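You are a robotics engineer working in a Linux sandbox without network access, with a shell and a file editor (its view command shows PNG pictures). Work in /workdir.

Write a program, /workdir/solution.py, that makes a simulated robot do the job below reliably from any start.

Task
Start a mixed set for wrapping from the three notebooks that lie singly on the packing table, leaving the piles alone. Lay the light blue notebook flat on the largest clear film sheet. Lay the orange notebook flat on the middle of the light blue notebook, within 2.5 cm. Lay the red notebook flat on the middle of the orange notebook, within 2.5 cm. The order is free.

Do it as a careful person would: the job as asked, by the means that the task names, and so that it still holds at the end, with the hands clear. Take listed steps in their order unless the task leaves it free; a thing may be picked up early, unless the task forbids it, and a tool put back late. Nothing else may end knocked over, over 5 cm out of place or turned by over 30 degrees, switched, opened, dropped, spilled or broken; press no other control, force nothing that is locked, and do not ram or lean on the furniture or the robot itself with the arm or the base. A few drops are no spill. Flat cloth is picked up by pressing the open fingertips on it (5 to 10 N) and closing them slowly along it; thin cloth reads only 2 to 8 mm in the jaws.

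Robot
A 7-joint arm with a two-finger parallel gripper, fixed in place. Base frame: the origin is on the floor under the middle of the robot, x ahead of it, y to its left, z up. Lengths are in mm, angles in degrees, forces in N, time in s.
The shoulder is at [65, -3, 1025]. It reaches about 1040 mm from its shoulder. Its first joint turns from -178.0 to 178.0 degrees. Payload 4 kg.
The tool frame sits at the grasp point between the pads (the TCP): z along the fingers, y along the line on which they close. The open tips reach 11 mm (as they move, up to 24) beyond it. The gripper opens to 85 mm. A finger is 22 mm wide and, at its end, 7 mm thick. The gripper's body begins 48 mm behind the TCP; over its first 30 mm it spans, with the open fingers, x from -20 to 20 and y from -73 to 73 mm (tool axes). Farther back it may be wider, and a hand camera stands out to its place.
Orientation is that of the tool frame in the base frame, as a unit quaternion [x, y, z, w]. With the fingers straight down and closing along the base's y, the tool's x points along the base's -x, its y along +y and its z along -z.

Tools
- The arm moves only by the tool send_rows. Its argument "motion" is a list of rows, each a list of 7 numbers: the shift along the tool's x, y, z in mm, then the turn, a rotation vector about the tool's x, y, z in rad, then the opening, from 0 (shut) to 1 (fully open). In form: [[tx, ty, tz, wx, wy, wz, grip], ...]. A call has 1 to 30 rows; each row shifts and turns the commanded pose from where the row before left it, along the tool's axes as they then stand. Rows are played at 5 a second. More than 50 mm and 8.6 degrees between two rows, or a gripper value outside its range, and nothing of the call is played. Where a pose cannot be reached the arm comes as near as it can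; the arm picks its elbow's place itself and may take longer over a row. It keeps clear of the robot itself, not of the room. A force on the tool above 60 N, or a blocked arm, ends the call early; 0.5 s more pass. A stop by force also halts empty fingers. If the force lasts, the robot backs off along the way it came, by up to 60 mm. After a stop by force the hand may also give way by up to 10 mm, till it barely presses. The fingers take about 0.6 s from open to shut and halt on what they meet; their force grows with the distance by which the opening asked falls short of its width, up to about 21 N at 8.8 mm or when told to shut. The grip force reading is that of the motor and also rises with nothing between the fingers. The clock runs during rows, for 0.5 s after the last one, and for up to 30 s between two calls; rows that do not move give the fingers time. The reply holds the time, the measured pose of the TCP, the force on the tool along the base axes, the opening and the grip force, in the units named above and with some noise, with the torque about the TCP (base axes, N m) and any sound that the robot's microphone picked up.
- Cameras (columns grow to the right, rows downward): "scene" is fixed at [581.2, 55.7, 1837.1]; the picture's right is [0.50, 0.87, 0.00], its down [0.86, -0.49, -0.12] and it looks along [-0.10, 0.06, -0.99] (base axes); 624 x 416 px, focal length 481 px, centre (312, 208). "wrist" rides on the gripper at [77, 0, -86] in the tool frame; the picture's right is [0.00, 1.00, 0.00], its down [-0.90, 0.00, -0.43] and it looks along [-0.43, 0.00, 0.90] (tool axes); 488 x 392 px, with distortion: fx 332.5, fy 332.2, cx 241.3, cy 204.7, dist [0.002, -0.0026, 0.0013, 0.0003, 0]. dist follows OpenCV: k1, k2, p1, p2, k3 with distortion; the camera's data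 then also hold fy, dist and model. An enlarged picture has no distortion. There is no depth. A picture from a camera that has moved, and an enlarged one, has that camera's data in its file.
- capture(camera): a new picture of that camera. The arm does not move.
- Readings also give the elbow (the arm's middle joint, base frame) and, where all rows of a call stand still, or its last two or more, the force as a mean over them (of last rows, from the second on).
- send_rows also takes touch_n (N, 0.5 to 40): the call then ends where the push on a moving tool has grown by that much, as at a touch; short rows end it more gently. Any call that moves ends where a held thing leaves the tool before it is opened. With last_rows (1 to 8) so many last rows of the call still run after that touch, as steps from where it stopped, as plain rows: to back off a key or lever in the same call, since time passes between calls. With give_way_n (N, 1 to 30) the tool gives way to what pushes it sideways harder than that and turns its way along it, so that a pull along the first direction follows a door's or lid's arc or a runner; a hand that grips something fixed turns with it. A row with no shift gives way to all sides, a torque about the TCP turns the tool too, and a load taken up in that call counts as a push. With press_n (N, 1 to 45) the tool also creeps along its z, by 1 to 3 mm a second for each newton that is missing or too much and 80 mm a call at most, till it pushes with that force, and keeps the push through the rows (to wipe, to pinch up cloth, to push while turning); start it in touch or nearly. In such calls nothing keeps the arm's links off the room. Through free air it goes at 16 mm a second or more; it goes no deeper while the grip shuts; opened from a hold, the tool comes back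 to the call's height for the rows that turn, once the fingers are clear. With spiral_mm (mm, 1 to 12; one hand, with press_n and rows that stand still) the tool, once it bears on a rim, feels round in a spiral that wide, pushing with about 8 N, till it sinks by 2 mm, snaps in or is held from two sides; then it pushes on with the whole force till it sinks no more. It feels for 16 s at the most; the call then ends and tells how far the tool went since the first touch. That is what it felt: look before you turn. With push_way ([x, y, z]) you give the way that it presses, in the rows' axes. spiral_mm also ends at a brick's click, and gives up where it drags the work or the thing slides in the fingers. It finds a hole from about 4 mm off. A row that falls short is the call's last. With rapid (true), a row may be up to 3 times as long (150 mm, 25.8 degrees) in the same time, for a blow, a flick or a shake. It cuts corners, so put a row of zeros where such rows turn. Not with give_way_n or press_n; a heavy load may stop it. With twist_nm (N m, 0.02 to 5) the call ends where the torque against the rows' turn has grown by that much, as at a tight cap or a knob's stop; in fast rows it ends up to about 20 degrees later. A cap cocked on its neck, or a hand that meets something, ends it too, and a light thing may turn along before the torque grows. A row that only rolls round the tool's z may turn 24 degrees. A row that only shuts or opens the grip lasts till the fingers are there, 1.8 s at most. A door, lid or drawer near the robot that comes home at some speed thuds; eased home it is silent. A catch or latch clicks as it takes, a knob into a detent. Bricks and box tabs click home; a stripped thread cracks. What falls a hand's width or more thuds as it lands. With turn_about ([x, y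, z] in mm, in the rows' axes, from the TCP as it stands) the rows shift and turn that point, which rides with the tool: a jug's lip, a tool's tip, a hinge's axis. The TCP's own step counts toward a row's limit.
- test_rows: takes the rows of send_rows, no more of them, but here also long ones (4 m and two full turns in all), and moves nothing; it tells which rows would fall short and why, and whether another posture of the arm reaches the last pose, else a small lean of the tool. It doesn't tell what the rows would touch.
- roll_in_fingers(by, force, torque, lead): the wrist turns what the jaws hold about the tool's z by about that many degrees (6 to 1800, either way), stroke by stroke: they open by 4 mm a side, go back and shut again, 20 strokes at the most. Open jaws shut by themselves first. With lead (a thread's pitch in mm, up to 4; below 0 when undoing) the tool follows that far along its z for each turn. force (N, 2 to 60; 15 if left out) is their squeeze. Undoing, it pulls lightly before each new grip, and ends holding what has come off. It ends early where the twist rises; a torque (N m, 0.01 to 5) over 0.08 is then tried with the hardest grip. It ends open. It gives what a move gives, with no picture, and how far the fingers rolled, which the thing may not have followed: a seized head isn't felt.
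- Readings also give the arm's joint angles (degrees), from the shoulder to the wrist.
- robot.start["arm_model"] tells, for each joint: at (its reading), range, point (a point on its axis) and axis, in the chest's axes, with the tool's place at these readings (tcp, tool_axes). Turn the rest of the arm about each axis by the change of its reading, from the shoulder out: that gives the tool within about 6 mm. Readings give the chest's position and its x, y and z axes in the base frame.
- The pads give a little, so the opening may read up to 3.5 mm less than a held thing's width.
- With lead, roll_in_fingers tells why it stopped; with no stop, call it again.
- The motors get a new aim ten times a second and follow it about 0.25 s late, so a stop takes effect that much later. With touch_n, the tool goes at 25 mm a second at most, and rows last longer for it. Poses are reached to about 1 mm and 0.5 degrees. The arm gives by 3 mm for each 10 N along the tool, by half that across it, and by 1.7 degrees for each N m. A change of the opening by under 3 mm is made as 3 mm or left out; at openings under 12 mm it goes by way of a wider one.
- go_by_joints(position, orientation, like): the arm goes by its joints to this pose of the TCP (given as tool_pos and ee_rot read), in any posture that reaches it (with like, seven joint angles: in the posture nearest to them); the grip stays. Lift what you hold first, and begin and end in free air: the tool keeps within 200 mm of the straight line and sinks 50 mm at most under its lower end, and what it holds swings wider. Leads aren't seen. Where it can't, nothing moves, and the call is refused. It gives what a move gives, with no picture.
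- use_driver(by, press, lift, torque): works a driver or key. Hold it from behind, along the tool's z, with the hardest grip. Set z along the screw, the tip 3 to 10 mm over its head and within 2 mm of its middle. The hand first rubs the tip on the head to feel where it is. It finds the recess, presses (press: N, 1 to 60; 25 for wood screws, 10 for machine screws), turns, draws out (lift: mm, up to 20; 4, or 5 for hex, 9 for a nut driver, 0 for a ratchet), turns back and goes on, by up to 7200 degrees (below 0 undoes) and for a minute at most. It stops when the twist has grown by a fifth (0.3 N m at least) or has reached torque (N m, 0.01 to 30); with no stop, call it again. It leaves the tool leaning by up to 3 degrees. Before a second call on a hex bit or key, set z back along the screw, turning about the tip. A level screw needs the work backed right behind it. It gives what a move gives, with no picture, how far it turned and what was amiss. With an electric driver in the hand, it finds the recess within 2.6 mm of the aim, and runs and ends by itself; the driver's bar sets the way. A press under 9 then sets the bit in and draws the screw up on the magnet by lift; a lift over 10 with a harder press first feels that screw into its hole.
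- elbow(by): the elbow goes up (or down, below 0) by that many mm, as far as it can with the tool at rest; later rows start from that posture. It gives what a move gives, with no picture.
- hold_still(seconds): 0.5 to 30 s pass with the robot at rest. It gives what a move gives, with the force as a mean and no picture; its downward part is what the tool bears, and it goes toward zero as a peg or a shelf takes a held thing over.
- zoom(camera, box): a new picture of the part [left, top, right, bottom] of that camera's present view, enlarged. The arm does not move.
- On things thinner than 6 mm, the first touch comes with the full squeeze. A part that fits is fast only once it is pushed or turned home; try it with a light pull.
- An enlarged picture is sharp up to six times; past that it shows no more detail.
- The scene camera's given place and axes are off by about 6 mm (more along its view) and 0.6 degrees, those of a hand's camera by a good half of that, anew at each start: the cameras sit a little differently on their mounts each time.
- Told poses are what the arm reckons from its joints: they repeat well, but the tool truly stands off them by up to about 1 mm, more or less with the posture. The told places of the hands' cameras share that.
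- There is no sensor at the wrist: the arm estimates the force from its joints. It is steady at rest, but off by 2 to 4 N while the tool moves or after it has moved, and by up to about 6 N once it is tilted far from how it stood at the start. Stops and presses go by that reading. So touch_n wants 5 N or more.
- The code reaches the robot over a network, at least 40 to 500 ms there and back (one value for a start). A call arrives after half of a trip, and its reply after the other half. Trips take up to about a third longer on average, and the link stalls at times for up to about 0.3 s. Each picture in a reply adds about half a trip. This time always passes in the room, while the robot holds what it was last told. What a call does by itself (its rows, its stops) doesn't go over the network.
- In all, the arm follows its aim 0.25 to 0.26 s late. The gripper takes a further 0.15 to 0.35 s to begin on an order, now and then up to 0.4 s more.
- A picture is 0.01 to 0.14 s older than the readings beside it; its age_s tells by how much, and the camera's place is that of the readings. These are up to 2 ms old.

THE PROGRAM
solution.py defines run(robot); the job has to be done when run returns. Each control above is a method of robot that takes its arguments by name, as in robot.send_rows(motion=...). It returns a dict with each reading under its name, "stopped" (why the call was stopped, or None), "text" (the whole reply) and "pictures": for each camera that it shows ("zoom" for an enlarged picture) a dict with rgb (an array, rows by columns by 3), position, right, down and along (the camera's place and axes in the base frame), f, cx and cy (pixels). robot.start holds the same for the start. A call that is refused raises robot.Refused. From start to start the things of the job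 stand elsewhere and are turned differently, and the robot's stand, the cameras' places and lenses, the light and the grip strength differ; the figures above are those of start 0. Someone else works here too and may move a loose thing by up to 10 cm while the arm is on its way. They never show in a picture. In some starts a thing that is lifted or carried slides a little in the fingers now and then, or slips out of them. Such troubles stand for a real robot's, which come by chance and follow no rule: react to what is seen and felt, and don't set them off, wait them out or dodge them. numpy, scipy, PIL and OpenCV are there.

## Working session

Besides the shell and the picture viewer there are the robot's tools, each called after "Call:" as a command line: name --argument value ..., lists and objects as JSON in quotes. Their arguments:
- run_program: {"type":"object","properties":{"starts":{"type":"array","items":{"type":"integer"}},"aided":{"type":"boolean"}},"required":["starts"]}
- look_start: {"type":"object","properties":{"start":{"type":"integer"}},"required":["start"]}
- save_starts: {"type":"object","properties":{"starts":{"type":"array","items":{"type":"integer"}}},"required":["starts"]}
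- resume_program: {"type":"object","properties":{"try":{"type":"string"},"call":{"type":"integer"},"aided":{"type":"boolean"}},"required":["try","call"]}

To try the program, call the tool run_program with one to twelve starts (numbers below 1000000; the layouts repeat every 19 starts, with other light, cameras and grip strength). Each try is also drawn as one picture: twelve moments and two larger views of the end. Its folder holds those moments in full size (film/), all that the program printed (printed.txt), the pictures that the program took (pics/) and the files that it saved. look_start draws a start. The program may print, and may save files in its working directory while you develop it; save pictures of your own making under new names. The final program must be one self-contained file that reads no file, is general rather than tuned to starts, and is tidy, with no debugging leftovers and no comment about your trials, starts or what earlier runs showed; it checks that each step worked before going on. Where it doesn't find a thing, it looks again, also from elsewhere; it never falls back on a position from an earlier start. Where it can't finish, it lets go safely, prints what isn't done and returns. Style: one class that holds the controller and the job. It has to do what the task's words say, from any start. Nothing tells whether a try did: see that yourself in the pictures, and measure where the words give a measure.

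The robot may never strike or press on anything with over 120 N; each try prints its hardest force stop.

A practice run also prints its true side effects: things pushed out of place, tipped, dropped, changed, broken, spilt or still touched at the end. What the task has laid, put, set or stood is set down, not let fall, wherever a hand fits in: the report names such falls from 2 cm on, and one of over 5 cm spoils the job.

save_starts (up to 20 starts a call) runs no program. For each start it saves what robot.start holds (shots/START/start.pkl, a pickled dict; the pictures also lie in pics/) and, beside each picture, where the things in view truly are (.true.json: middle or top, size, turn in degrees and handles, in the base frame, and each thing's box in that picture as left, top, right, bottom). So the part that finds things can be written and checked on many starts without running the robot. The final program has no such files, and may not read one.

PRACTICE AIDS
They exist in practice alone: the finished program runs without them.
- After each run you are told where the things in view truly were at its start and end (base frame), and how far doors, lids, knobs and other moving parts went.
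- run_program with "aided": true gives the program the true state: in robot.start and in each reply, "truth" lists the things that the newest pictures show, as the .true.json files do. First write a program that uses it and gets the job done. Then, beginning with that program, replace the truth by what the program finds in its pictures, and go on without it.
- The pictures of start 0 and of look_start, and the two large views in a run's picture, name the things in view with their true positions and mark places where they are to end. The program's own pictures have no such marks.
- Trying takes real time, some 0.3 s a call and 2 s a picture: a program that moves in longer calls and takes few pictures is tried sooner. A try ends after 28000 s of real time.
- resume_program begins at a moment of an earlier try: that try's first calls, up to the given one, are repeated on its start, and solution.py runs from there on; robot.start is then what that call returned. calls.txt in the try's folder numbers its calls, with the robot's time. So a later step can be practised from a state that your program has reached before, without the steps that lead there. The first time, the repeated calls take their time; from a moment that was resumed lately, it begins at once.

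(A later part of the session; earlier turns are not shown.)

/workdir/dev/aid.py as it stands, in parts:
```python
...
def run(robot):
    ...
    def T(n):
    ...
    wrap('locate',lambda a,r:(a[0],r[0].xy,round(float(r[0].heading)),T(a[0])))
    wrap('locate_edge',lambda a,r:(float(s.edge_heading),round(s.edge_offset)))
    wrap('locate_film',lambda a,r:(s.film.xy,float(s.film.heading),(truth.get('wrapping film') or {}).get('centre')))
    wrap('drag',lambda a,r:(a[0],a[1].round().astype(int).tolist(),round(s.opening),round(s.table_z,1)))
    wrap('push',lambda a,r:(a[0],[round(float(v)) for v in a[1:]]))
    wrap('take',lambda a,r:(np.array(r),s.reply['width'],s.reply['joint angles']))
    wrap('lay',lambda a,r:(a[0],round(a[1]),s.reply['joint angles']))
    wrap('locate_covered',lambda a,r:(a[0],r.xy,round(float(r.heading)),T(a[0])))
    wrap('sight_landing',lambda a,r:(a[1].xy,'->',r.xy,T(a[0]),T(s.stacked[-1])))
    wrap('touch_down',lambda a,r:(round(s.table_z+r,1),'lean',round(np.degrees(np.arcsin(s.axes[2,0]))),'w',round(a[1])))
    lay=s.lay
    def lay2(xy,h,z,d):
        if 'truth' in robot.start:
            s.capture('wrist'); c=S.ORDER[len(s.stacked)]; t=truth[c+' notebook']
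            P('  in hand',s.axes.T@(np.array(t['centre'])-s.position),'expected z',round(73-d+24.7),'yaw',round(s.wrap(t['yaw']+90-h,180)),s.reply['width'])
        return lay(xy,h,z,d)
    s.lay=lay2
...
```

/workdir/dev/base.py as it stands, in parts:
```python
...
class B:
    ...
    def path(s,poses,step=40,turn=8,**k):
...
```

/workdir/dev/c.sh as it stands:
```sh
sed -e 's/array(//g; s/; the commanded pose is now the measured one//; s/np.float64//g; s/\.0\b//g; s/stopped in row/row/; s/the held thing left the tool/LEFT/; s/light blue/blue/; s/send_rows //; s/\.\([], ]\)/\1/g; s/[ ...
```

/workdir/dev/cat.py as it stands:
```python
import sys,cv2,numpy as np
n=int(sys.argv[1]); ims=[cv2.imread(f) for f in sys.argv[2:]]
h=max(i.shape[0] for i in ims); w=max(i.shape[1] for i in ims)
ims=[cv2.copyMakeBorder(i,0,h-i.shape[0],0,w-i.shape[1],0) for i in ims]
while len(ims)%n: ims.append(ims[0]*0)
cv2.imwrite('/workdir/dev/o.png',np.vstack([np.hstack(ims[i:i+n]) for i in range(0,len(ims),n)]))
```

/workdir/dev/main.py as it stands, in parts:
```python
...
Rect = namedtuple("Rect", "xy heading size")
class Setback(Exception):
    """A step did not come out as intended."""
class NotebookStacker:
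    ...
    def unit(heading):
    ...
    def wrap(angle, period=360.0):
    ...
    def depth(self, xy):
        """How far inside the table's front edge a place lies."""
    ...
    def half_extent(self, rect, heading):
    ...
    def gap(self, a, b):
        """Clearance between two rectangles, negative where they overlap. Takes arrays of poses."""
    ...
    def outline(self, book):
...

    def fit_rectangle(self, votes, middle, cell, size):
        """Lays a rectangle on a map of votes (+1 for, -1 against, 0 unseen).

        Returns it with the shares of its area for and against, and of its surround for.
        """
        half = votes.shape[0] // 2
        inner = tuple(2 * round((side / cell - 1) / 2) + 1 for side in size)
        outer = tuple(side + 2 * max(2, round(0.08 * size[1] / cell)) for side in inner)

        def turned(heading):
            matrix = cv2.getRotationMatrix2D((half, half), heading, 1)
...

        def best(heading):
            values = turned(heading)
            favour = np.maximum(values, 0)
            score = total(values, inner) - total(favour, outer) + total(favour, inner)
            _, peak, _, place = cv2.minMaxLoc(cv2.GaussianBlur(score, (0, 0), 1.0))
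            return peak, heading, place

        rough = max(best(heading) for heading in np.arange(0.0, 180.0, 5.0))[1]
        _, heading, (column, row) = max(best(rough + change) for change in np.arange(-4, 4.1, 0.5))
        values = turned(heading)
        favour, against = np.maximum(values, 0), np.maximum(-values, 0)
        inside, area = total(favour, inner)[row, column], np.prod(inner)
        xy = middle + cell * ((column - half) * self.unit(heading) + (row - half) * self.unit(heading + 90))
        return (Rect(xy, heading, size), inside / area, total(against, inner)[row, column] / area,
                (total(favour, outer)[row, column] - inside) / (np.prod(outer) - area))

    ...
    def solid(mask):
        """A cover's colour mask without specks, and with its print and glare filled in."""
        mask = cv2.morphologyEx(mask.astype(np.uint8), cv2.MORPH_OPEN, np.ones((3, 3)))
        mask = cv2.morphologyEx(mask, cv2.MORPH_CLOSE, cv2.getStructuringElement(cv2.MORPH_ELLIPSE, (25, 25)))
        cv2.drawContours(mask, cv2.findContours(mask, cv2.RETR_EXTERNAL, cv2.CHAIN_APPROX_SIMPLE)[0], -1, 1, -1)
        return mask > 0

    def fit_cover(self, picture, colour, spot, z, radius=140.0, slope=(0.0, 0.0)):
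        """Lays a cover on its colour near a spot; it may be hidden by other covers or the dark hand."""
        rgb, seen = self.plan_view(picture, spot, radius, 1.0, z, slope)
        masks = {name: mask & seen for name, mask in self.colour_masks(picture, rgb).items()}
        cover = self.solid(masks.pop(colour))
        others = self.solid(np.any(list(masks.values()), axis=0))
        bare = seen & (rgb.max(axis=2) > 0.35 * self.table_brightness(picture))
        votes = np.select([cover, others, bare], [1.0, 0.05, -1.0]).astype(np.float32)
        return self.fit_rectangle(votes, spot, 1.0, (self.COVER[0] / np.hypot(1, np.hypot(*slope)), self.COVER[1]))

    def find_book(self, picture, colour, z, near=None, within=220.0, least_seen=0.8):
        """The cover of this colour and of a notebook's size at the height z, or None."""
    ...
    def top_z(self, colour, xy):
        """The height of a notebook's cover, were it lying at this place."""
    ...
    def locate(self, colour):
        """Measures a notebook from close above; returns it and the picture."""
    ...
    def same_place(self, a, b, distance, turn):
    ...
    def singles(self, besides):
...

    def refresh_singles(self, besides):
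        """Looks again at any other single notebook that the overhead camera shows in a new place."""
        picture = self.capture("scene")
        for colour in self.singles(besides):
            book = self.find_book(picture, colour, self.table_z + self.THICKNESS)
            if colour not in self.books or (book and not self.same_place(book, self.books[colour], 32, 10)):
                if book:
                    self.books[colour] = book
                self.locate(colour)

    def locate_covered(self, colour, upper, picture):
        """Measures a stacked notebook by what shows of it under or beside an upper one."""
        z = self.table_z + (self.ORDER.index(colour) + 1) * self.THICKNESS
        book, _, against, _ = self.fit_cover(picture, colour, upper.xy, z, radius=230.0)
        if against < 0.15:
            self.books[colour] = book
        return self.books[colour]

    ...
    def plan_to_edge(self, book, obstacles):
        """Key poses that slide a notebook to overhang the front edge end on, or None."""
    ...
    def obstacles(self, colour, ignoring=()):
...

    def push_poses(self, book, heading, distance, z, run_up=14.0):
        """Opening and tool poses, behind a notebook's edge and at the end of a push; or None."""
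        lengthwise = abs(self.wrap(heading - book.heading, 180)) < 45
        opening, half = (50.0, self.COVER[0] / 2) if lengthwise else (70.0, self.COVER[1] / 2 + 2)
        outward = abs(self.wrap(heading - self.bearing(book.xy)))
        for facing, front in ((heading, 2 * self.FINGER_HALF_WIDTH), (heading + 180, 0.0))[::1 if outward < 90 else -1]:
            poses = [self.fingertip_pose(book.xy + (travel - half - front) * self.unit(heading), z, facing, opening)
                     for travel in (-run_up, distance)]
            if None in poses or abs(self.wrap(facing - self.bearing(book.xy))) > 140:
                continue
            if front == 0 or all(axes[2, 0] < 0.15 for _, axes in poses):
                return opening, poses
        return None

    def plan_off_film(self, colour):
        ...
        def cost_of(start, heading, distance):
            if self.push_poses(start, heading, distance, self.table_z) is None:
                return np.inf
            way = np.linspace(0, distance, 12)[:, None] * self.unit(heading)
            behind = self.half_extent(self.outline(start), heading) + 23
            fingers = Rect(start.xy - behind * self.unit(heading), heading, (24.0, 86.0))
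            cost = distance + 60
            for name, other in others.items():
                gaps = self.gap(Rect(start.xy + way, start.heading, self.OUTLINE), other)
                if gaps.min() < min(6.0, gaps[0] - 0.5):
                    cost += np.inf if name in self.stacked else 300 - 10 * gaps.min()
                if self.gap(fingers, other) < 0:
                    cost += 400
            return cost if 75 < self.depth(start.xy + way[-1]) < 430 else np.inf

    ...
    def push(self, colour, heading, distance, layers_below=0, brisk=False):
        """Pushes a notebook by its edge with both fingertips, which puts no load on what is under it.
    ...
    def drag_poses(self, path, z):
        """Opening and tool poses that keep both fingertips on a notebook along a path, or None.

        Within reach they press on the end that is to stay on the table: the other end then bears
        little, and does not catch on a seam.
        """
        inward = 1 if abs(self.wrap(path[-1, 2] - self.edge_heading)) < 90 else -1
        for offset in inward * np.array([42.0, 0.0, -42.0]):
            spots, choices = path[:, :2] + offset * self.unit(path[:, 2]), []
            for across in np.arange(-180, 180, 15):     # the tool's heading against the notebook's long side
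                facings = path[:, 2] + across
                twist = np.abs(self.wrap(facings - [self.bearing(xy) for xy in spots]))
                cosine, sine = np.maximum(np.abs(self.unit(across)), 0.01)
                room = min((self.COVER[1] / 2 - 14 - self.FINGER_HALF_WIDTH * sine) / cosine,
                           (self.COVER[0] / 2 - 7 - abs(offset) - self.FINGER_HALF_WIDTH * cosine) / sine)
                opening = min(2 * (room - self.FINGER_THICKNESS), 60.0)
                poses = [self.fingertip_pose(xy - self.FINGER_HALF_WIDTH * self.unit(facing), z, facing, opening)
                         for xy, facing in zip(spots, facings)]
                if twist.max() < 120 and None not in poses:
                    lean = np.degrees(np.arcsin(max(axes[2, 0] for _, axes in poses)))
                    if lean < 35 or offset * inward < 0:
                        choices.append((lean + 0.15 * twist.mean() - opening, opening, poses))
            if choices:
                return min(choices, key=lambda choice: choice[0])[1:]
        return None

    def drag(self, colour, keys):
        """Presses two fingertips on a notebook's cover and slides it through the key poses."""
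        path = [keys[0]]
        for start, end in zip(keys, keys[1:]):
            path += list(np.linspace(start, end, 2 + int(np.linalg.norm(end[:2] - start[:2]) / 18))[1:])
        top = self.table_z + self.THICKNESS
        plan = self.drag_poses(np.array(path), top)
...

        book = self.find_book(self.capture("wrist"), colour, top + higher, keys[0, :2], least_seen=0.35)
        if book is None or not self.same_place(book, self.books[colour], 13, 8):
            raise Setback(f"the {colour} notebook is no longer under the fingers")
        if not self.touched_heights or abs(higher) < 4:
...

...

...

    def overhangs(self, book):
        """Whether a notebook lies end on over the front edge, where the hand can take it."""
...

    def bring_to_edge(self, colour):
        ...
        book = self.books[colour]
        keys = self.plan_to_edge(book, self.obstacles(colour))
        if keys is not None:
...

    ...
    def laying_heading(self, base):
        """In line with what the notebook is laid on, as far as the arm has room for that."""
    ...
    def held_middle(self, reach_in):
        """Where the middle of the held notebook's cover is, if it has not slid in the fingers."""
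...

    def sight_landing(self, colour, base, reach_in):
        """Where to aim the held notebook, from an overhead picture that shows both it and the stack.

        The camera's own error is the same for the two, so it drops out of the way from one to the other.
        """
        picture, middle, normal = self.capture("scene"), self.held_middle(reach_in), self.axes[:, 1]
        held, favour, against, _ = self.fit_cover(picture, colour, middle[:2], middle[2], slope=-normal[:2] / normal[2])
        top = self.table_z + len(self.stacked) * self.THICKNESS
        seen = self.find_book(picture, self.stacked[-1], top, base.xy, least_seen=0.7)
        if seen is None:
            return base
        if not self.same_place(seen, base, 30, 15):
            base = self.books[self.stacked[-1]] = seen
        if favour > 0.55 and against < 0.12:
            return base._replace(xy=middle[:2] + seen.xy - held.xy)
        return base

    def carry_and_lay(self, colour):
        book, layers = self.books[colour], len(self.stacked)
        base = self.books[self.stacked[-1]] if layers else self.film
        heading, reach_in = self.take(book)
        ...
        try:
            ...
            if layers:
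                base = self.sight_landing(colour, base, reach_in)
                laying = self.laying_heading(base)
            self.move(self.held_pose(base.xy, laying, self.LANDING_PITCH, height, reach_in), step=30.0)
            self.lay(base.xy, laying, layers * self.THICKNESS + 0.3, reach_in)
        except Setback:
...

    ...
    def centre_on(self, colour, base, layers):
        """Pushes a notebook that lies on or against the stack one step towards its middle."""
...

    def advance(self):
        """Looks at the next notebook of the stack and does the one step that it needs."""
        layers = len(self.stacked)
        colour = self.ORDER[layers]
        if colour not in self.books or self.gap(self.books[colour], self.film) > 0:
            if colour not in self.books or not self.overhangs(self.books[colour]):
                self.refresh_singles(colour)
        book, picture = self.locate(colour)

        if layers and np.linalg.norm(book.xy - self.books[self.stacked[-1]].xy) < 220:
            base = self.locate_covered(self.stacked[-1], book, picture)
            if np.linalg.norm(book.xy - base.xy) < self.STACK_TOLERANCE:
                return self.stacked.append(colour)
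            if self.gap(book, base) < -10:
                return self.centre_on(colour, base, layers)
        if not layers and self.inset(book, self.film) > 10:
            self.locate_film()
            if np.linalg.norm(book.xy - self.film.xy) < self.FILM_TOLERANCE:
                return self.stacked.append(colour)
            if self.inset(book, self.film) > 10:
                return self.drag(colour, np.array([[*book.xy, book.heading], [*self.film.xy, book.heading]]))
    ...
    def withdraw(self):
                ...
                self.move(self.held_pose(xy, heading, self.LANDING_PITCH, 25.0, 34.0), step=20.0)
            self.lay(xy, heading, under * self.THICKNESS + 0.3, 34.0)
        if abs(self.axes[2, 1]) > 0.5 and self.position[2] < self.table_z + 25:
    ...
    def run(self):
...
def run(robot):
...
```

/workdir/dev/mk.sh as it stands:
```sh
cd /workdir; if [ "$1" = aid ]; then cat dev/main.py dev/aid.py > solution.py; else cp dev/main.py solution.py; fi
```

Call:
run_program --starts '[1,9,16,3]' --aided true

```text
start 1: the program ran to its end; ended at 257 s after 142 calls; force stops 0; side effects: none; picture: runs/020_start1/film.png
truly, at the start (base frame, mm): light blue notebook middle [478.0, 137.0, 763.0], turned 69.0 degrees; wrapping film middle [575.0, -208.0, 760.0], its own corners [[372.0, -28.0, 760.0], [437.0, -442.0, 760.0], [778.0, -389.0, 760.0], [713.0, 26.0, 760.0]], 100% lying open; orange notebook middle [399.0, 315.0, 764.0], turned -90.0 degrees; red notebook middle [686.0, 404.0, 764.0], turned -90.0 degrees; cover of the light blue notebook middle [479.0, 141.0, 767.0], turned to -0.0 degrees (shut 0.0, open 170.0)
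truly, at the end (base frame, mm): light blue notebook middle [584.0, -278.0, 764.0], turned 8.0 degrees; wrapping film middle [575.0, -213.0, 760.0], its own corners [[372.0, -32.0, 760.0], [438.0, -447.0, 760.0], [779.0, -393.0, 760.0], [713.0, 21.0, 760.0]], 100% lying open; orange notebook middle [429.0, 543.0, 764.0], turned -90.0 degrees; red notebook middle [686.0, 404.0, 764.0], turned -90.0 degrees; cover of the light blue notebook middle [588.0, -278.0, 767.0], turned to -0.0 degrees (shut 0.0, open 170.0); tape dispenser middle [674.0, -521.0, 828.0], turned -82.0 degrees; pliers middle [501.0, -620.0, 768.0], turned 5.0 degrees; folded film sheet middle [946.0, -195.0, 760.0], its own corners [[823.0, -65.0, 760.0], [823.0, -65.0, 761.0], [1108.0, -121.0, 760.0], [1108.0, -121.0, 760.0]], 52% lying open
truly, parts that move: cover of the light blue notebook turns from 0 (shut) to 170 (open) degrees: -0 at the start, -0 to -0 on the way, -0 at the end
setback: the light blue notebook is no longer under the fingers
setback: the notebook left the fingers
setback: the light blue notebook is no longer under the fingers
setback: the light blue notebook is no longer under the fingers
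setback: the light blue notebook is no longer under the fingers
setback: the light blue notebook is no longer under the fingers
setback: the light blue notebook is no longer under the fingers
setback: the light blue notebook is no longer under the fingers
setback: the light blue notebook is no longer under the fingers
setback: the light blue notebook is no longer under the fingers
setback: the light blue notebook is no longer under the fingers
Not laid in place: light blue, orange, red

start 9: the program ran to its end; ended at 209 s after 122 calls; force stops 0; side effects: none; picture: runs/020_start9/film.png
truly, at the start (base frame, mm): light blue notebook middle [665.0, 62.0, 763.0], turned -113.0 degrees; wrapping film middle [725.0, -258.0, 760.0], its own corners [[522.0, -78.0, 760.0], [587.0, -493.0, 760.0], [928.0, -439.0, 760.0], [863.0, -24.0, 760.0]], 100% lying open; orange notebook middle [726.0, 214.0, 764.0], turned -90.0 degrees; red notebook middle [842.0, 328.0, 764.0], turned -90.0 degrees; cover of the light blue notebook middle [664.0, 59.0, 767.0], turned to -0.0 degrees (shut 0.0, open 170.0)
truly, at the end (base frame, mm): light blue notebook middle [727.0, -275.0, 764.0], turned -171.0 degrees; wrapping film middle [726.0, -260.0, 760.0], its own corners [[524.0, -78.0, 760.0], [587.0, -493.0, 760.0], [928.0, -441.0, 760.0], [865.0, -26.0, 760.0]], 100% lying open; orange notebook middle [725.0, -274.0, 771.0], turned -173.0 degrees; red notebook middle [725.0, -285.0, 778.0], turned -173.0 degrees; cover of the light blue notebook middle [723.0, -275.0, 767.0], turned to -0.0 degrees (shut 0.0, open 170.0); strip of tape middle [737.0, -583.0, 854.0], turned -82.0 degrees; tape roll middle [873.0, -565.0, 846.0], turned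 to -0.0 degrees (shut 0.0, open 360.0); tape dispenser middle [824.0, -571.0, 828.0], turned -82.0 degrees; wrapped pack of notebooks middle [1056.0, -463.0, 941.0], turned -84.0 degrees; wrapped pack of notebooks middle [1061.0, -463.0, 869.0], turned -82.0 degrees
truly, parts that move: cover of the light blue notebook turns from 0 (shut) to 170 (open) degrees: -0 at the start, -0 to -0 on the way, -0 at the end; tape roll turns from 0 (shut) to 360 (open) degrees: -0 at the start, -0 to -0 on the way, -0 at the end
The notebooks are stacked on the film.

start 16: the program ran to its end; ended at 250 s after 149 calls; force stops 0; side effects: none; picture: runs/020_start16/film.png
truly, at the start (base frame, mm): light blue notebook middle [723.0, 37.0, 763.0], turned 41.0 degrees; wrapping film middle [725.0, -208.0, 760.0], its own corners [[522.0, -28.0, 760.0], [587.0, -443.0, 760.0], [928.0, -389.0, 760.0], [863.0, 26.0, 760.0]], 100% lying open; orange notebook middle [802.0, 329.0, 764.0], turned -90.0 degrees; red notebook middle [769.0, 497.0, 764.0], turned -90.0 degrees
truly, at the end (base frame, mm): light blue notebook middle [721.0, -220.0, 764.0], turned 9.0 degrees; wrapping film middle [726.0, -208.0, 760.0], its own corners [[523.0, -28.0, 760.0], [588.0, -443.0, 760.0], [929.0, -389.0, 760.0], [864.0, 26.0, 760.0]], 100% lying open; orange notebook middle [725.0, -216.0, 771.0], turned -172.0 degrees; red notebook middle [725.0, -220.0, 778.0], turned -172.0 degrees; cover of the light blue notebook middle [725.0, -219.0, 767.0], turned to -0.0 degrees (shut 0.0, open 170.0); tape dispenser middle [824.0, -521.0, 828.0], turned -82.0 degrees; wrapped pack of notebooks middle [1061.0, -413.0, 869.0], turned -82.0 degrees
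truly, parts that move: cover of the light blue notebook turns from 0 (shut) to 170 (open) degrees: -0 at the start, -0 to -0 on the way, -0 at the end; tape roll turns from 0 (shut) to 360 (open) degrees: -0 at the start, -0 to -0 on the way, -0 at the end
The notebooks are stacked on the film.

start 3: the program ran to its end; ended at 329 s after 214 calls; force stops 0; side effects: none; picture: runs/020_start3/film.png
truly, at the start (base frame, mm): light blue notebook middle [514.0, 40.0, 763.0], turned 14.0 degrees; wrapping film middle [675.0, -208.0, 760.0], its own corners [[472.0, -28.0, 760.0], [537.0, -442.0, 760.0], [878.0, -388.0, 760.0], [813.0, 26.0, 760.0]], 100% lying open; orange notebook middle [765.0, 175.0, 764.0], turned -90.0 degrees; red notebook middle [625.0, 602.0, 764.0], turned -90.0 degrees; strip of tape middle [687.0, -533.0, 854.0], turned -82.0 degrees; cover of the light blue notebook middle [518.0, 41.0, 767.0], turned to -0.0 degrees (shut 0.0, open 170.0)
truly, at the end (base frame, mm): light blue notebook middle [677.0, -209.0, 764.0], turned 9.0 degrees; wrapping film middle [675.0, -208.0, 760.0], its own corners [[472.0, -27.0, 760.0], [537.0, -442.0, 760.0], [878.0, -388.0, 760.0], [812.0, 27.0, 760.0]], 100% lying open; orange notebook middle [687.0, -206.0, 771.0], turned -170.0 degrees; red notebook middle [632.0, 609.0, 764.0], turned -90.0 degrees
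truly, parts that move: cover of the light blue notebook turns from 0 (shut) to 170 (open) degrees: -0 at the start, -0 to -0 on the way, -0 at the end; tape roll turns from 0 (shut) to 360 (open) degrees: -0 at the start, -0 to -0 on the way, -0 at the end
setback: the light blue notebook is no longer under the fingers
setback: the light blue notebook is no longer under the fingers
setback: the light blue notebook is no longer under the fingers
setback: the light blue notebook is no longer under the fingers
setback: the light blue notebook is no longer under the fingers
setback: the orange notebook is no longer under the fingers
setback: the red notebook is no longer under the fingers
setback: the red notebook is no longer under the fingers
setback: the red notebook is no longer under the fingers
setback: the red notebook is no longer under the fingers
setback: the red notebook is no longer under the fingers
setback: the red notebook is no longer under the fingers
setback: the red notebook is no longer under the fingers
setback: the red notebook is no longer under the fingers
setback: the red notebook is no longer under the fingers
setback: the red notebook is no longer under the fingers
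Not laid in place: red
```

```bash
cd /workdir; sh dev/c.sh runs/020_start1/log.txt | head -32; echo; sh dev/c.sh runs/020_start3/log.txt | head -60; ls runs/020_start3/pics | grep wrist.png | tr '\n' ' '
```

```text
9 locate_edge 0 337
15 locate_film 574 -210 99.5 575 -208 760
20 locate orange 400 311 0 399 315 764 -90 0
24 locate red 688 400 0 686 404 764 -90 0
29 locate blue 480 139 159 478 137 763 69 0
33 locate orange 400 311 0 399 315 764 -90 0
41 touch_down 759.6 lean 0 w 43
49 drag orange 400 311 0 413 426 0 427 540 0 43 759.6
52 locate orange 430 540 0 429 543 764 -90 0
56 locate blue 481 139 159 478 137 763 69 0
63 touch_down 759.7 lean 0 w 43
63 drag FAILED Setbackthe blue notebook is no longer under the fingers
70 locate blue 539 134 159 537 132 763 69 0
77 touch_down 759.5 lean 0 w 43
86 drag blue 539 134 159 452 267 170 364 400 180 43 759.5
89 locate blue 369 399 0 367 397 763 90 0
102 take 0 33 7.1 103.8 82.8 5.7 100.2 77.6 83.7 -91.6
108 STOP row 6: LEFT 565.9 -157 835.6 0 1.3 -1.9 -1.7
117 locate blue 585 -278 98 581 -277 764 9 0
121 locate_film 575 -215 99.5 575 -213 760
129 touch_down 760.1 lean 0 w 43
129 drag FAILED Setbackthe blue notebook is no longer under the fingers
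134 locate blue 585 -278 98 581 -277 764 9 0
138 locate_film 575 -215 99.5 575 -213 760
146 touch_down 759.7 lean 0 w 43
146 drag FAILED Setbackthe blue notebook is no longer under the fingers
150 locate blue 585 -279 98 581 -277 764 8 0
153 locate_film 575 -215 99.5 575 -213 760
161 touch_down 759.8 lean 0 w 43
161 drag FAILED Setbackthe blue notebook is no longer under the fingers
165 locate blue 585 -278 98 582 -277 764 8 0
168 locate_film 575 -215 99.5 575 -213 760

9 locate_edge 0 437
13 locate_film 681 -208 98.5 675 -208 760
17 locate orange 768 174 0 765 175 764 -90 0
20 locate red 627 602 0 625 602 764 -90 0
25 locate blue 520 41 104 514 40 763 14 0
33 touch_down 760.1 lean 0 w 50
37 push blue 104 30
43 locate blue 513 71 104 507 69 763 14 0
49 touch_down 759.3 lean 0 w 43
49 drag FAILED Setbackthe blue notebook is no longer under the fingers
54 locate blue 513 71 104 507 69 763 14 0
60 touch_down 759.6 lean 0 w 43
60 drag FAILED Setbackthe blue notebook is no longer under the fingers
65 locate blue 513 71 104 507 69 763 14 0
72 touch_down 759.3 lean 0 w 43
72 drag FAILED Setbackthe blue notebook is no longer under the fingers
77 locate blue 513 71 104 507 69 763 14 0
85 touch_down 759.4 lean 0 w 43
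85 drag FAILED Setbackthe blue notebook is no longer under the fingers
90 locate blue 513 71 104 507 69 763 14 0
97 touch_down 759.2 lean 0 w 43
97 drag FAILED Setbackthe blue notebook is no longer under the fingers
102 locate blue 513 71 104 508 69 763 14 0
110 touch_down 759.3 lean 0 w 43
120 drag blue 513 71 104 488 236 142 464 400 180 43 759.3
125 locate blue 471 395 -1 469 390 763 89 0
135 take -1 31 7.2 102.2 85.6 22.7 100 79.5 66.9 -90.8
142 in hand -4 -0 66 expected z 67 yaw 0 7.2
150 lay 681 -208 -82 28.5 68.4 24.4 74 43.9 59.5 -38.2
154 locate blue 682 -209 100 677 -209 764 9 0
156 locate_film 680 -208 99.5 675 -208 760
161 locate orange 768 174 0 765 175 764 -90 0
167 touch_down 752.5 lean 15 w 46
167 drag FAILED Setbackthe orange notebook is no longer under the fingers
174 locate orange 820 94 0 817 95 764 -89 0
180 touch_down 759.1 lean 21 w 46
191 drag orange 820 94 0 557 330 0 464 400 0 46 759.2
194 locate orange 469 397 0 467 397 764 -90 0
204 take 0 34 7.2 100.2 85.1 20 100.9 83 69.6 -93
209 sight_landing 682 -209 -> 685 -205 654 -41 814 -170 21 677 -209 764 9 0
211 in hand 1 0 61 expected z 64 yaw 0 7.2
220 lay 685 -205 -80 27.5 67.1 22 74.5 46.6 60.2 -38.8
223 locate orange 687 -206 100 687 -206 771 -170 0
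223 locate_covered blue 686 -207 100 677 -209 764 9 0
228 locate red 627 602 0 625 602 764 -90 0
235 touch_down 759.1 lean 31 w 43
235 drag FAILED Setbackthe red notebook is no longer under the fingers
238 locate red 628 603 0 626 603 764 -90 0
245 touch_down 759.2 lean 31 w 43
245 drag FAILED Setbackthe red notebook is no longer under the fingers
248 locate red 628 603 0 626 603 764 -90 0
254 touch_down 759.2 lean 31 w 43
254 drag FAILED Setbackthe red notebook is no longer under the fingers
258 locate red 630 604 0 628 604 764 -90 0
265 touch_down 759.2 lean 31 w 43
265 drag FAILED Setbackthe red notebook is no longer under the fingers
269 locate red 630 605 0 628 605 764 -90 0
276 touch_down 759.2 lean 32 w 43
276 drag FAILED Setbackthe red notebook is no longer under the fingers
280 locate red 630 605 0 629 605 764 -90 0
000_wrist.png 004_wrist.png 007_wrist.png 010_wrist.png 013_wrist.png 016_wrist.png 030_wrist.png 035_wrist.png 040_wrist.png 045_wrist.png 050_wrist.png 055_wrist.png 060_wrist.png 065_wrist.png 070_wrist.png 075_wrist.png 080_wrist.png 085_wrist.png 094_wrist.png 105_wrist.png 113_wrist.png 115_wrist.png 118_wrist.png 123_wrist.png 127_wrist.png 129_wrist.png 134_wrist.png 143_wrist.png 153_wrist.png 161_wrist.png 164_wrist.png 168_wrist.png 173_wrist.png 177_wrist.png 181_wrist.png 185_wrist.png 189_wrist.png 193_wrist.png 197_wrist.png 201_wrist.png 205_wrist.png 209_wrist.png 213_wrist.png 217_wrist.png 221_wrist.png 225_wrist.png 229_wrist.png 233_wrist.png 237_wrist.png 241_wrist.png 
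```

```bash
cd /workdir && python dev/cat.py 3 runs/020_start3/pics/{035,094,134,143,173,181}_wrist.png
```

```text
(no output)
```

View /workdir/dev/o.png

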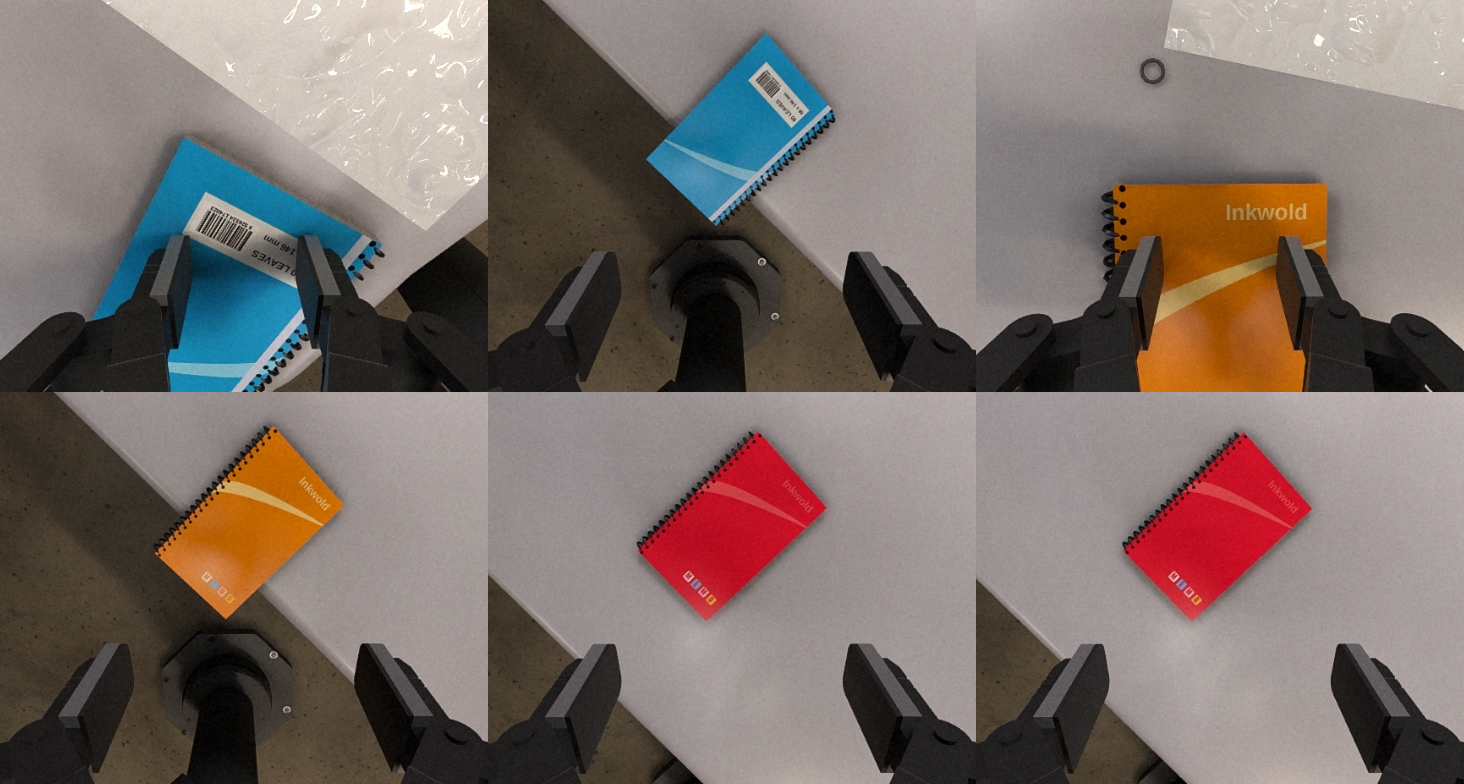

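```bash
cd /workdir && python - <<'EOF'
s=open('dev/main.py').read()
def rep(a,b,n=1):
    global s
    assert s.count(a)==n,(a,s.count(a))
    s=s.replace(a,b)
rep("        cv2.drawContours(mask, cv2.findContours(mask, cv2.RETR_EXTERNAL, cv2.CHAIN_APPROX_SIMPLE)[0], -1, 1, -1)\n","        for contour in cv2.findContours(mask, cv2.RETR_EXTERNAL, cv2.CHAIN_APPROX_SIMPLE)[0]:\n            cv2.fillConvexPoly(mask, cv2.convexHull(contour), 1)\n")
rep("def fit_rectangle(self, votes, middle, cell, size):","def fit_rectangle(self, votes, middle, cell, size, about=None):")
rep('''(+1 for, -1 against, 0 unseen).
''','''(+1 for, -1 against, 0 unseen), at any heading or about one.
''')
rep("        rough = max(best(heading) for heading in np.arange(0.0, 180.0, 5.0))[1]\n","        headings = np.arange(0.0, 180.0, 5.0) if about is None else about + np.arange(-15.0, 16.0, 5.0)\n        rough = max(best(heading) for heading in headings)[1]\n")
rep("radius=140.0, slope=(0.0, 0.0)):","radius=140.0, slope=(0.0, 0.0), about=None):")
rep("        return self.fit_rectangle(votes, spot, 1.0, (self.COVER[0] / np.hypot(1, np.hypot(*slope)), self.COVER[1]))\n","        size = (self.COVER[0] / np.hypot(1, np.hypot(*slope)), self.COVER[1])\n        return self.fit_rectangle(votes, spot, 1.0, size, about)\n")
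rep('''        book = self.find_book(self.capture("wrist"), colour, top + higher, keys[0, :2], least_seen=0.35)
        if book is None or not self.same_place(book, self.books[colour], 13, 8):
''','''        book, favour, _, _ = self.fit_cover(self.capture("wrist"), colour, keys[0, :2], top + higher, about=keys[0, 2])
        if favour < 0.1 or not self.same_place(book, self.books[colour], 14, 8):
''')
open('dev/main.py','w').write(s)
EOF
cat runs/020_start3/pics/035_wrist.json; echo; cat > dev/tw.py <<'EOF'
import json,glob,sys,numpy as np,cv2,os
sys.path.insert(0,'dev'); from main import *
np.set_printoptions(precision=2,suppress=True,linewidth=200)
class R: start={'tool_pos':[0,0,0],'ee_rot':[0,1,0,0]}
def load(f):
    j=json.load(open(f[:-4]+'.json')); p={k:(np.array(v) if isinstance(v,list) else v) for k,v in j.items()}
    p['rgb']=cv2.imread(f)[...,::-1].copy(); return p
def prep(s,f,w):
    p=load(f)
    if 'wrist' in f:
        C=np.column_stack([p['right'],p['down'],p['along']]); Ct=np.array([[0,1,0],[-.903,0,-.43],[-.43,0,.903]]).T
        s.axes=C@Ct.T; s.position=p['position']-s.axes@s.HAND_CAMERA
    s.reply={'width':w}
    class Q:
        def capture(_,camera): return {'pictures':{camera:p}}
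    s.robot=Q(); return s.capture('wrist' if 'wrist' in f else 'scene')
if __name__=='__main__':
  s=NotebookStacker(R)
  import re
  for d in sys.argv[1:]:
    ev=[]; last={}
    for l in open(d+'/log.txt'):
        m=re.match(r"\[(\d+)\] locate \('([a-z ]+)', array\(\[ *(-?\d+)\., +(-?\d+)\.\]\), (-?\d+)",l)
        if m: last=(m[2],np.array([float(m[3]),float(m[4])]),float(m[5]))
        m=re.match(r"\[(\d+)\] touch_down \((?:np.float64\()?([\d.]+)\)?, 'lean', (-?\d+), 'w', (\d+)",l)
        if m and int(m[4]) not in(50,70): ev.append((last,float(m[2]),int(m[4])))
    pics=[]
    for f in sorted(glob.glob(d+'/pics/*_wrist.png')):
        p=load(f)
        if p['position'][2]<925 and abs(p['right'][2])<.3: pics.append(f)
    print(d,len(ev),len(pics))
    for ((c,xy,h),z,w),f in zip(ev,pics):
        b,*q=s.fit_cover(prep(s,f,w),c,xy,z+7.2,about=h)
        print(f[-13:-10],c,(b.xy-xy).round(),s.wrap(b.heading-h,180),np.array(q))
EOF
python dev/tw.py runs/020_start{1,3,9,16}
```

```text
{"position": [575.1, -24.4, 875.7], "right": [-0.7245, -0.6892, -0.0005], "down": [-0.6243, 0.6561, 0.4242], "along": [-0.292, 0.3076, -0.9056], "f": 332.5, "cx": 241.3, "cy": 204.7, "fy": 332.2, "dist": [0.002, -0.0026, 0.0013, 0.0003, 0], "model": "radial", "age_s": 0.034}
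runs/020_start1 12 12
024 orange [1. 1.] 0.0 [0.55 0.   0.  ]
041 light blue [60. -6.] 0.5 [0.93 0.01 0.01]
053 light blue [ 1. -0.] -0.5 [0.55 0.01 0.  ]
087 light blue [ 0. -1.] -1.0 [0.52 0.   0.  ]
098 light blue [ 0. -1.] -1.0 [0.53 0.   0.  ]
108 light blue [1. 0.] -0.5 [0.53 0.   0.  ]
119 light blue [ 1. -2.] -0.5 [0.54 0.01 0.  ]
129 light blue [ 1. -1.] -1.0 [0.53 0.   0.  ]
140 light blue [ 0. -1.] -1.0 [0.53 0.   0.  ]
150 light blue [ 0. -1.] -1.0 [0.53 0.   0.  ]
160 light blue [ 1. -1.] -1.5 [0.52 0.   0.  ]
170 light blue [ 0. -1.] -1.0 [0.52 0.   0.  ]
runs/020_start3 18 18
035 light blue [-0. -3.] -1.5 [0.38 0.04 0.  ]
045 light blue [-0. -3.] -2.0 [0.38 0.04 0.  ]
055 light blue [-0. -3.] -2.0 [0.38 0.04 0.  ]
065 light blue [-0. -3.] -1.5 [0.38 0.04 0.  ]
075 light blue [-0. -3.] -1.5 [0.38 0.04 0.  ]
085 light blue [-0. -3.] -2.0 [0.38 0.04 0.  ]
123 orange [ 54. -81.] 0.5 [0.4 0.  0. ]
134 orange [ 2. -1.] 1.0 [0.5 0.  0. ]
168 red [ 2. -0.] -1.0 [0.43 0.   0.  ]
177 red [ 2. -0.] -1.0 [0.42 0.   0.  ]
185 red [3. 1.] -1.0 [0.42 0.   0.  ]
193 red [ 1. -0.] -1.0 [0.42 0.   0.  ]
201 red [2. 1.] -2.0 [0.41 0.   0.  ]
209 red [ 3. -1.] 1.0 [0.48 0.   0.  ]
217 red [ 3. -1.] 1.0 [0.48 0.   0.  ]
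225 red [ 2. -1.] 0.0 [0.47 0.   0.  ]
233 red [ 3. -1.] 1.0 [0.47 0.   0.  ]
241 red [2. 1.] -1.0 [0.42 0.   0.  ]
runs/020_start9 4 4
021 light blue [4. 1.] 0.5 [0.68 0.   0.  ]
061 orange [2. 2.] 0.0 [0.6 0.  0. ]
107 red [3. 2.] 0.0 [0.48 0.   0.  ]
122 red [0. 3.] -1.0 [0.52 0.   0.  ]
runs/020_start16 6 6
035 light blue [ 3. -0.] -0.5 [0.6  0.01 0.  ]
075 orange [ 2. -0.] -0.5 [0.5 0.  0. ]
112 red [1. 1.] 0.0 [0.81 0.01 0.  ]
127 red [3. 1.] 0.0 [0.57 0.   0.  ]
140 red [3. 1.] 0.0 [0.56 0.01 0.  ]
154 red [2. 1.] 0.0 [0.57 0.01 0.  ]
```

```bash
cd /workdir && sh dev/c.sh runs/020_start9/log.txt | grep -v "locate_\(edge\|film\)"; echo; sh dev/c.sh runs/020_start16/log.txt | tail -n +5
```

```text
18 locate orange 724 212 0 726 214 764 -90 0
20 locate red 840 325 0 842 328 764 -90 0
24 locate blue 662 60 156 665 62 763 -113 0
31 touch_down 759 lean 0 w 46
41 drag blue 662 60 156 569 90 180 506 400 180 46 759
44 locate blue 509 397 -2 512 401 763 -92 0
55 take -2 34 7 100.3 87.2 28.4 97.8 80.1 61.2 -89.2
62 in hand 3 0 81 expected z 64 yaw 0 7
70 lay 721 -257 -81 22.9 71.1 26.5 67 42.9 57.4 -31.8
74 locate blue 724 -278 99 728 -279 764 -171 0
81 locate orange 724 211 0 726 214 764 -90 0
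87 touch_down 759 lean 9 w 46
95 drag orange 724 211 0 689 180 0 506 400 0 46 759
98 locate orange 509 397 0 512 400 764 -90 0
108 take 0 35 7 94 84.9 19.8 100.9 90.3 70.2 -95.3
113 sight_landing 724 -278 -> 721 -274 702 -116 809 -171 21 728 -279 764 -171 0
116 in hand 3 0 74 expected z 62 yaw -2 7
124 lay 721 -274 -81 19.3 69.4 21.6 67.8 48.9 58.4 -34.3
128 locate orange 723 -290 98 727 -291 771 -172 0
128 locate_covered blue 721 -278 98 728 -278 764 -171 0
136 push orange 98 12 1
140 locate orange 721 -274 98 725 -275 771 -173 0
140 locate_covered blue 721 -274 98 728 -275 764 -171 0
145 locate red 840 325 0 842 328 764 -90 0
152 touch_down 759.5 lean 34 w 42
160 drag red 840 325 0 673 393 0 506 460 0 42 759
164 locate red 579 432 0 579 436 764 -90 0
170 touch_down 758.8 lean 3 w 43
175 drag red 579 432 0 542 446 0 506 460 0 43 759
178 locate red 507 461 0 509 465 764 -89 0
187 take 0 36 7 97.4 86.2 25.2 89.1 82.3 65.5 -82.2
193 sight_landing 721 -274 -> 721 -274 703 -107 820 -172 21 725 -275 771 -173 0
196 in hand 2 1 64 expected z 62 yaw 0 7
204 lay 721 -274 -82 20.3 69.7 24.5 66 44.7 59.1 -31.3
209 locate red 721 -283 98 725 -285 778 -173 0
209 locate_covered orange 720 -272 96 725 -274 771 -173 0

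24 locate blue 723 43 132 723 37 763 41 0
31 touch_down 760.5 lean 10 w 50
37 push blue 132 80
42 locate blue 665 104 132 665 99 763 42 0
48 touch_down 759.8 lean 0 w 43
58 drag blue 665 104 132 585 252 156 504 400 180 43 759.8
61 locate blue 512 392 178 515 387 763 88 0
71 take -2 30 7.2 101.2 87.4 29.3 98.4 79 60.2 -89.3
79 in hand -5 -1 73 expected z 68 yaw 0 7.2
88 lay 723 -206 -81 26.8 71.9 26 63.7 40 62.3 -31.6
92 locate blue 724 -216 99 721 -221 764 9 0
94 locate_film 725 -205 99.5 726 -209 760
99 locate orange 800 329 0 802 329 764 -90 0
106 touch_down 760.1 lean 28 w 43
115 drag orange 800 329 0 627 360 0 504 440 0 43 760
118 locate orange 507 438 0 510 438 764 -90 0
128 take 0 35 7.2 98.5 86.2 26.1 93.7 83 64.1 -86.5
134 sight_landing 724 -216 -> 724 -213 696 -54 812 -172 21 721 -221 764 9 0
136 in hand 0 0 67 expected z 62 yaw -1 7.2
146 lay 724 -213 -81 25.3 71.1 24.1 63.5 42.3 63.3 -32
150 locate orange 722 -213 98 725 -216 771 -172 0
150 locate_covered blue 722 -213 98 721 -220 764 9 0
154 locate red 766 496 0 769 497 764 -90 0
160 touch_down 760.1 lean 31 w 49
168 drag red 766 496 0 635 488 0 504 480 0 49 760.1
174 locate red 575 486 0 579 486 764 -90 0
179 touch_down 760 lean 9 w 43
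184 drag red 575 486 0 540 483 0 504 480 0 43 760.1
190 locate red 576 486 0 579 486 764 -90 0
196 touch_down 760 lean 9 w 43
202 drag red 576 486 0 540 483 0 504 480 0 43 760
206 locate red 576 486 0 579 487 764 -90 0
212 touch_down 759.9 lean 9 w 43
217 drag red 576 486 0 540 483 0 504 480 0 43 760
220 locate red 506 480 0 510 481 764 -90 0
230 take 0 36 7.2 99.5 87.4 29 85.3 77.4 62.7 -77.4
235 sight_landing 722 -213 -> 722 -210 698 -52 816 -172 21 725 -216 771 -172 0
238 in hand 1 0 66 expected z 62 yaw 0 7.2
246 lay 722 -210 -82 25.8 70.5 25.3 63.3 40.4 63.6 -30.2
249 locate red 721 -217 98 725 -220 778 -172 0
249 locate_covered orange 721 -217 98 725 -216 771 -172 0
```

```bash
cd /workdir && python - <<'EOF'
s=open('dev/main.py').read()
def rep(a,b,n=1):
    global s
    assert s.count(a)==n,(a,s.count(a))
    s=s.replace(a,b)
def between(a,b,new):
    global s
    i=s.index(a); j=s.index(b,i)
    s=s[:i]+new+s[j:]
rep("np.array([42.0, 0.0, -42.0])","np.array([48.0, 0.0, -48.0])")
rep("self.COVER[0] / 2 - 7 - abs(offset)","self.COVER[0] / 2 - 3 - abs(offset)")
between('    def overhangs(','        keys = self.plan_to_edge(book, self.obstacles(colour))','''    def lined_up(self, book):
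        """Whether a notebook lies end on to that part of the front edge where the hand can take it."""
        along = book.xy @ self.unit(self.edge_heading + 90)
        return (abs(self.wrap(book.heading - self.edge_heading, 180)) < 10
                and self.STATIONS[0] - 20 < along < self.STATIONS[-1] + 20)

    def overhangs(self, book):
        return self.lined_up(book) and 12 < self.depth(book.xy) < self.STATION_DEPTH + 11

    def bring_to_edge(self, colour):
        """Slides a notebook to the front edge, or first another one out of its way."""
        book, outward = self.books[colour], self.edge_heading + 180
        if (self.lined_up(book) and self.STATION_DEPTH < self.depth(book.xy) < 110
                and all(self.gap(self.fingers_behind(book, outward), other) > 0 for other in self.obstacles(colour))):
            return self.push(colour, outward, self.depth(book.xy) - self.STATION_DEPTH)
''')
rep('''            behind = self.half_extent(self.outline(start), heading) + 23
            fingers = Rect(start.xy - behind * self.unit(heading), heading, (24.0, 86.0))
''','')
rep("if self.gap(fingers, other) < 0:","if self.gap(self.fingers_behind(start, heading), other) < 0:")
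rep('''    def push_poses(''','''    def fingers_behind(self, book, heading):
        """The room that the fingertips need on the table to push a notebook along a heading."""
        behind = self.half_extent(self.outline(book), heading) + 23
        return Rect(book.xy - behind * self.unit(heading), heading, (24.0, 86.0))

    def push_poses(''')
between('    def refresh_singles(','    def locate_covered(','''    def check_others(self, besides):
        """Looks again at any other notebook that the overhead camera shows in a new place."""
        picture = self.capture("scene")
        for colour in self.stacked[-1:] + self.singles(besides):
            known = self.books.get(colour)
            z = self.top_z(colour, known.xy) if known else self.table_z + self.THICKNESS
            book = self.find_book(picture, colour, z)
            if known and (book is None or self.same_place(book, known, 35, 10)):
                continue
            if book:
                self.books[colour] = book
            if colour in self.stacked:
                self.stacked.pop()
                raise Setback(f"the {colour} notebook has been moved on the stack")
            self.locate(colour)

''')
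between('    def sight_landing(','    def carry_and_lay(','''    def sight_landing(self, colour, base, reach_in):
        """Where to aim the held notebook and how deep it is held now, by a picture from overhead.

        The camera's own error is the same for it and the stack, so it drops out of the way between them.
        """
        picture, middle, normal = self.capture("scene"), self.held_middle(reach_in), self.axes[:, 1]
        held, favour, against, _ = self.fit_cover(picture, colour, middle[:2], middle[2], slope=-normal[:2] / normal[2])
        top = self.table_z + len(self.stacked) * self.THICKNESS
        seen = self.find_book(picture, self.stacked[-1], top, base.xy, least_seen=0.7)
        if seen is None:
            return base, reach_in
        if not self.same_place(seen, base, 30, 15):
            base = self.books[self.stacked[-1]] = seen
        if favour < 0.55 or against > 0.12:
            return base, reach_in
        slide = (held.xy - middle[:2]) - (seen.xy - base.xy)
        outward = np.clip(slide @ self.axes[:2, 2], 0, reach_in - 12)
        return base._replace(xy=base.xy - slide + outward * self.axes[:2, 2]), reach_in - outward

''')
rep("base = self.sight_landing(colour, base, reach_in)","base, reach_in = self.sight_landing(colour, base, reach_in)")
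rep("layers * self.THICKNESS + 0.3, reach_in)","layers * self.THICKNESS + 0.8, reach_in)")
rep("under * self.THICKNESS + 0.3","under * self.THICKNESS + 0.8")
between('    def advance(','        if not layers and self.inset','''    def advance(self):
        """Looks at the next notebook of the stack and does the one step that it needs."""
        layers = len(self.stacked)
        colour = self.ORDER[layers]
        known = self.books.get(colour)
        if known is None or (self.gap(known, self.film) > 0 and not self.overhangs(known)):
            self.check_others(colour)
        book, picture = self.locate(colour)

        if layers and np.linalg.norm(book.xy - self.books[self.stacked[-1]].xy) < 220:
            base = self.locate_covered(self.stacked[-1], book, picture)
            if np.linalg.norm(book.xy - base.xy) < self.STACK_TOLERANCE:
                if layers > 1:
                    bottom = self.locate_covered(self.stacked[0], base, picture)
                    if np.linalg.norm(base.xy - bottom.xy) > 1.5 * self.STACK_TOLERANCE:
                        return self.centre_on(self.stacked[-1], bottom, 1)
                return self.stacked.append(colour)
            if self.gap(book, base) < -10:
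                return self.centre_on(colour, base, layers)
''')
open('dev/main.py','w').write(s)
a=open('dev/aid.py').read()
a=a.replace("(a[1].xy,'->',r.xy,T(a[0]),T(s.stacked[-1]))","(a[1].xy,round(a[2]),'->',r[0].xy,round(r[1]),T(s.stacked[-1]))")
a=a.replace("    s.run()\n","    if 'TWEAK' in globals(): TWEAK(s)\n    s.run()\n")
open('dev/aid.py','w').write(a)
EOF
cat > dev/tweak.py <<'EOF'

def TWEAK(s):
    f=s.sight_landing; offs=OFFS
    def g(c,b,r):
        b,r=f(c,b,r)
        if offs.get(c):
            a,l=offs[c].pop(0); h=s.laying_heading(b); b=b._replace(xy=b.xy+a*s.unit(h)+l*s.unit(h+90))
        return b,r
    s.sight_landing=g
EOF
sh dev/mk.sh aid; cat dev/tweak.py >> solution.py; echo "OFFS={'orange':[(-95,10)],'red':[(-20,60)]}" >> solution.py; awk '$2>114 && $2<122' runs/020_start16/calls.txt
```

```text
64 114.6 s send_rows
65 115.7 s send_rows
66 117.5 s send_rows
67 117.7 s capture
68 121.7 s send_rows
```

Call:
resume_program --try "020_start16" --call 66 --aided true

```text
start 16: the program ran to its end; ended at 395 s after 179 calls; force stops 0; side effects: none; picture: runs/021_start16/film.png
truly, at the start (base frame, mm): light blue notebook middle [723.0, 37.0, 763.0], turned 41.0 degrees; wrapping film middle [725.0, -208.0, 760.0], its own corners [[522.0, -28.0, 760.0], [587.0, -443.0, 760.0], [928.0, -389.0, 760.0], [863.0, 26.0, 760.0]], 100% lying open; orange notebook middle [802.0, 329.0, 764.0], turned -90.0 degrees; red notebook middle [769.0, 497.0, 764.0], turned -90.0 degrees
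truly, at the end (base frame, mm): wrapping film middle [730.0, -210.0, 760.0], its own corners [[531.0, -25.0, 760.0], [587.0, -441.0, 760.0], [929.0, -395.0, 760.0], [873.0, 21.0, 760.0]], 100% lying open; orange notebook middle [636.0, -313.0, 771.0], turned -176.0 degrees; red notebook middle [636.0, -312.0, 778.0], turned -178.0 degrees; cover of the light blue notebook middle [650.0, -316.0, 767.0], turned to -0.0 degrees (shut 0.0, open 170.0); strip of tape middle [737.0, -533.0, 854.0], turned -82.0 degrees; tape dispenser middle [824.0, -521.0, 828.0], turned -82.0 degrees; tape roll middle [873.0, -515.0, 846.0], turned to -0.0 degrees (shut 0.0, open 360.0); pliers middle [651.0, -620.0, 768.0], turned 5.0 degrees
truly, parts that move: cover of the light blue notebook turns from 0 (shut) to 170 (open) degrees: -0 at the start, -0 to -0 on the way, -0 at the end; tape roll turns from 0 (shut) to 360 (open) degrees: -0 at the start, -0 to -0 on the way, -0 at the end
The notebooks are stacked on the film.
```

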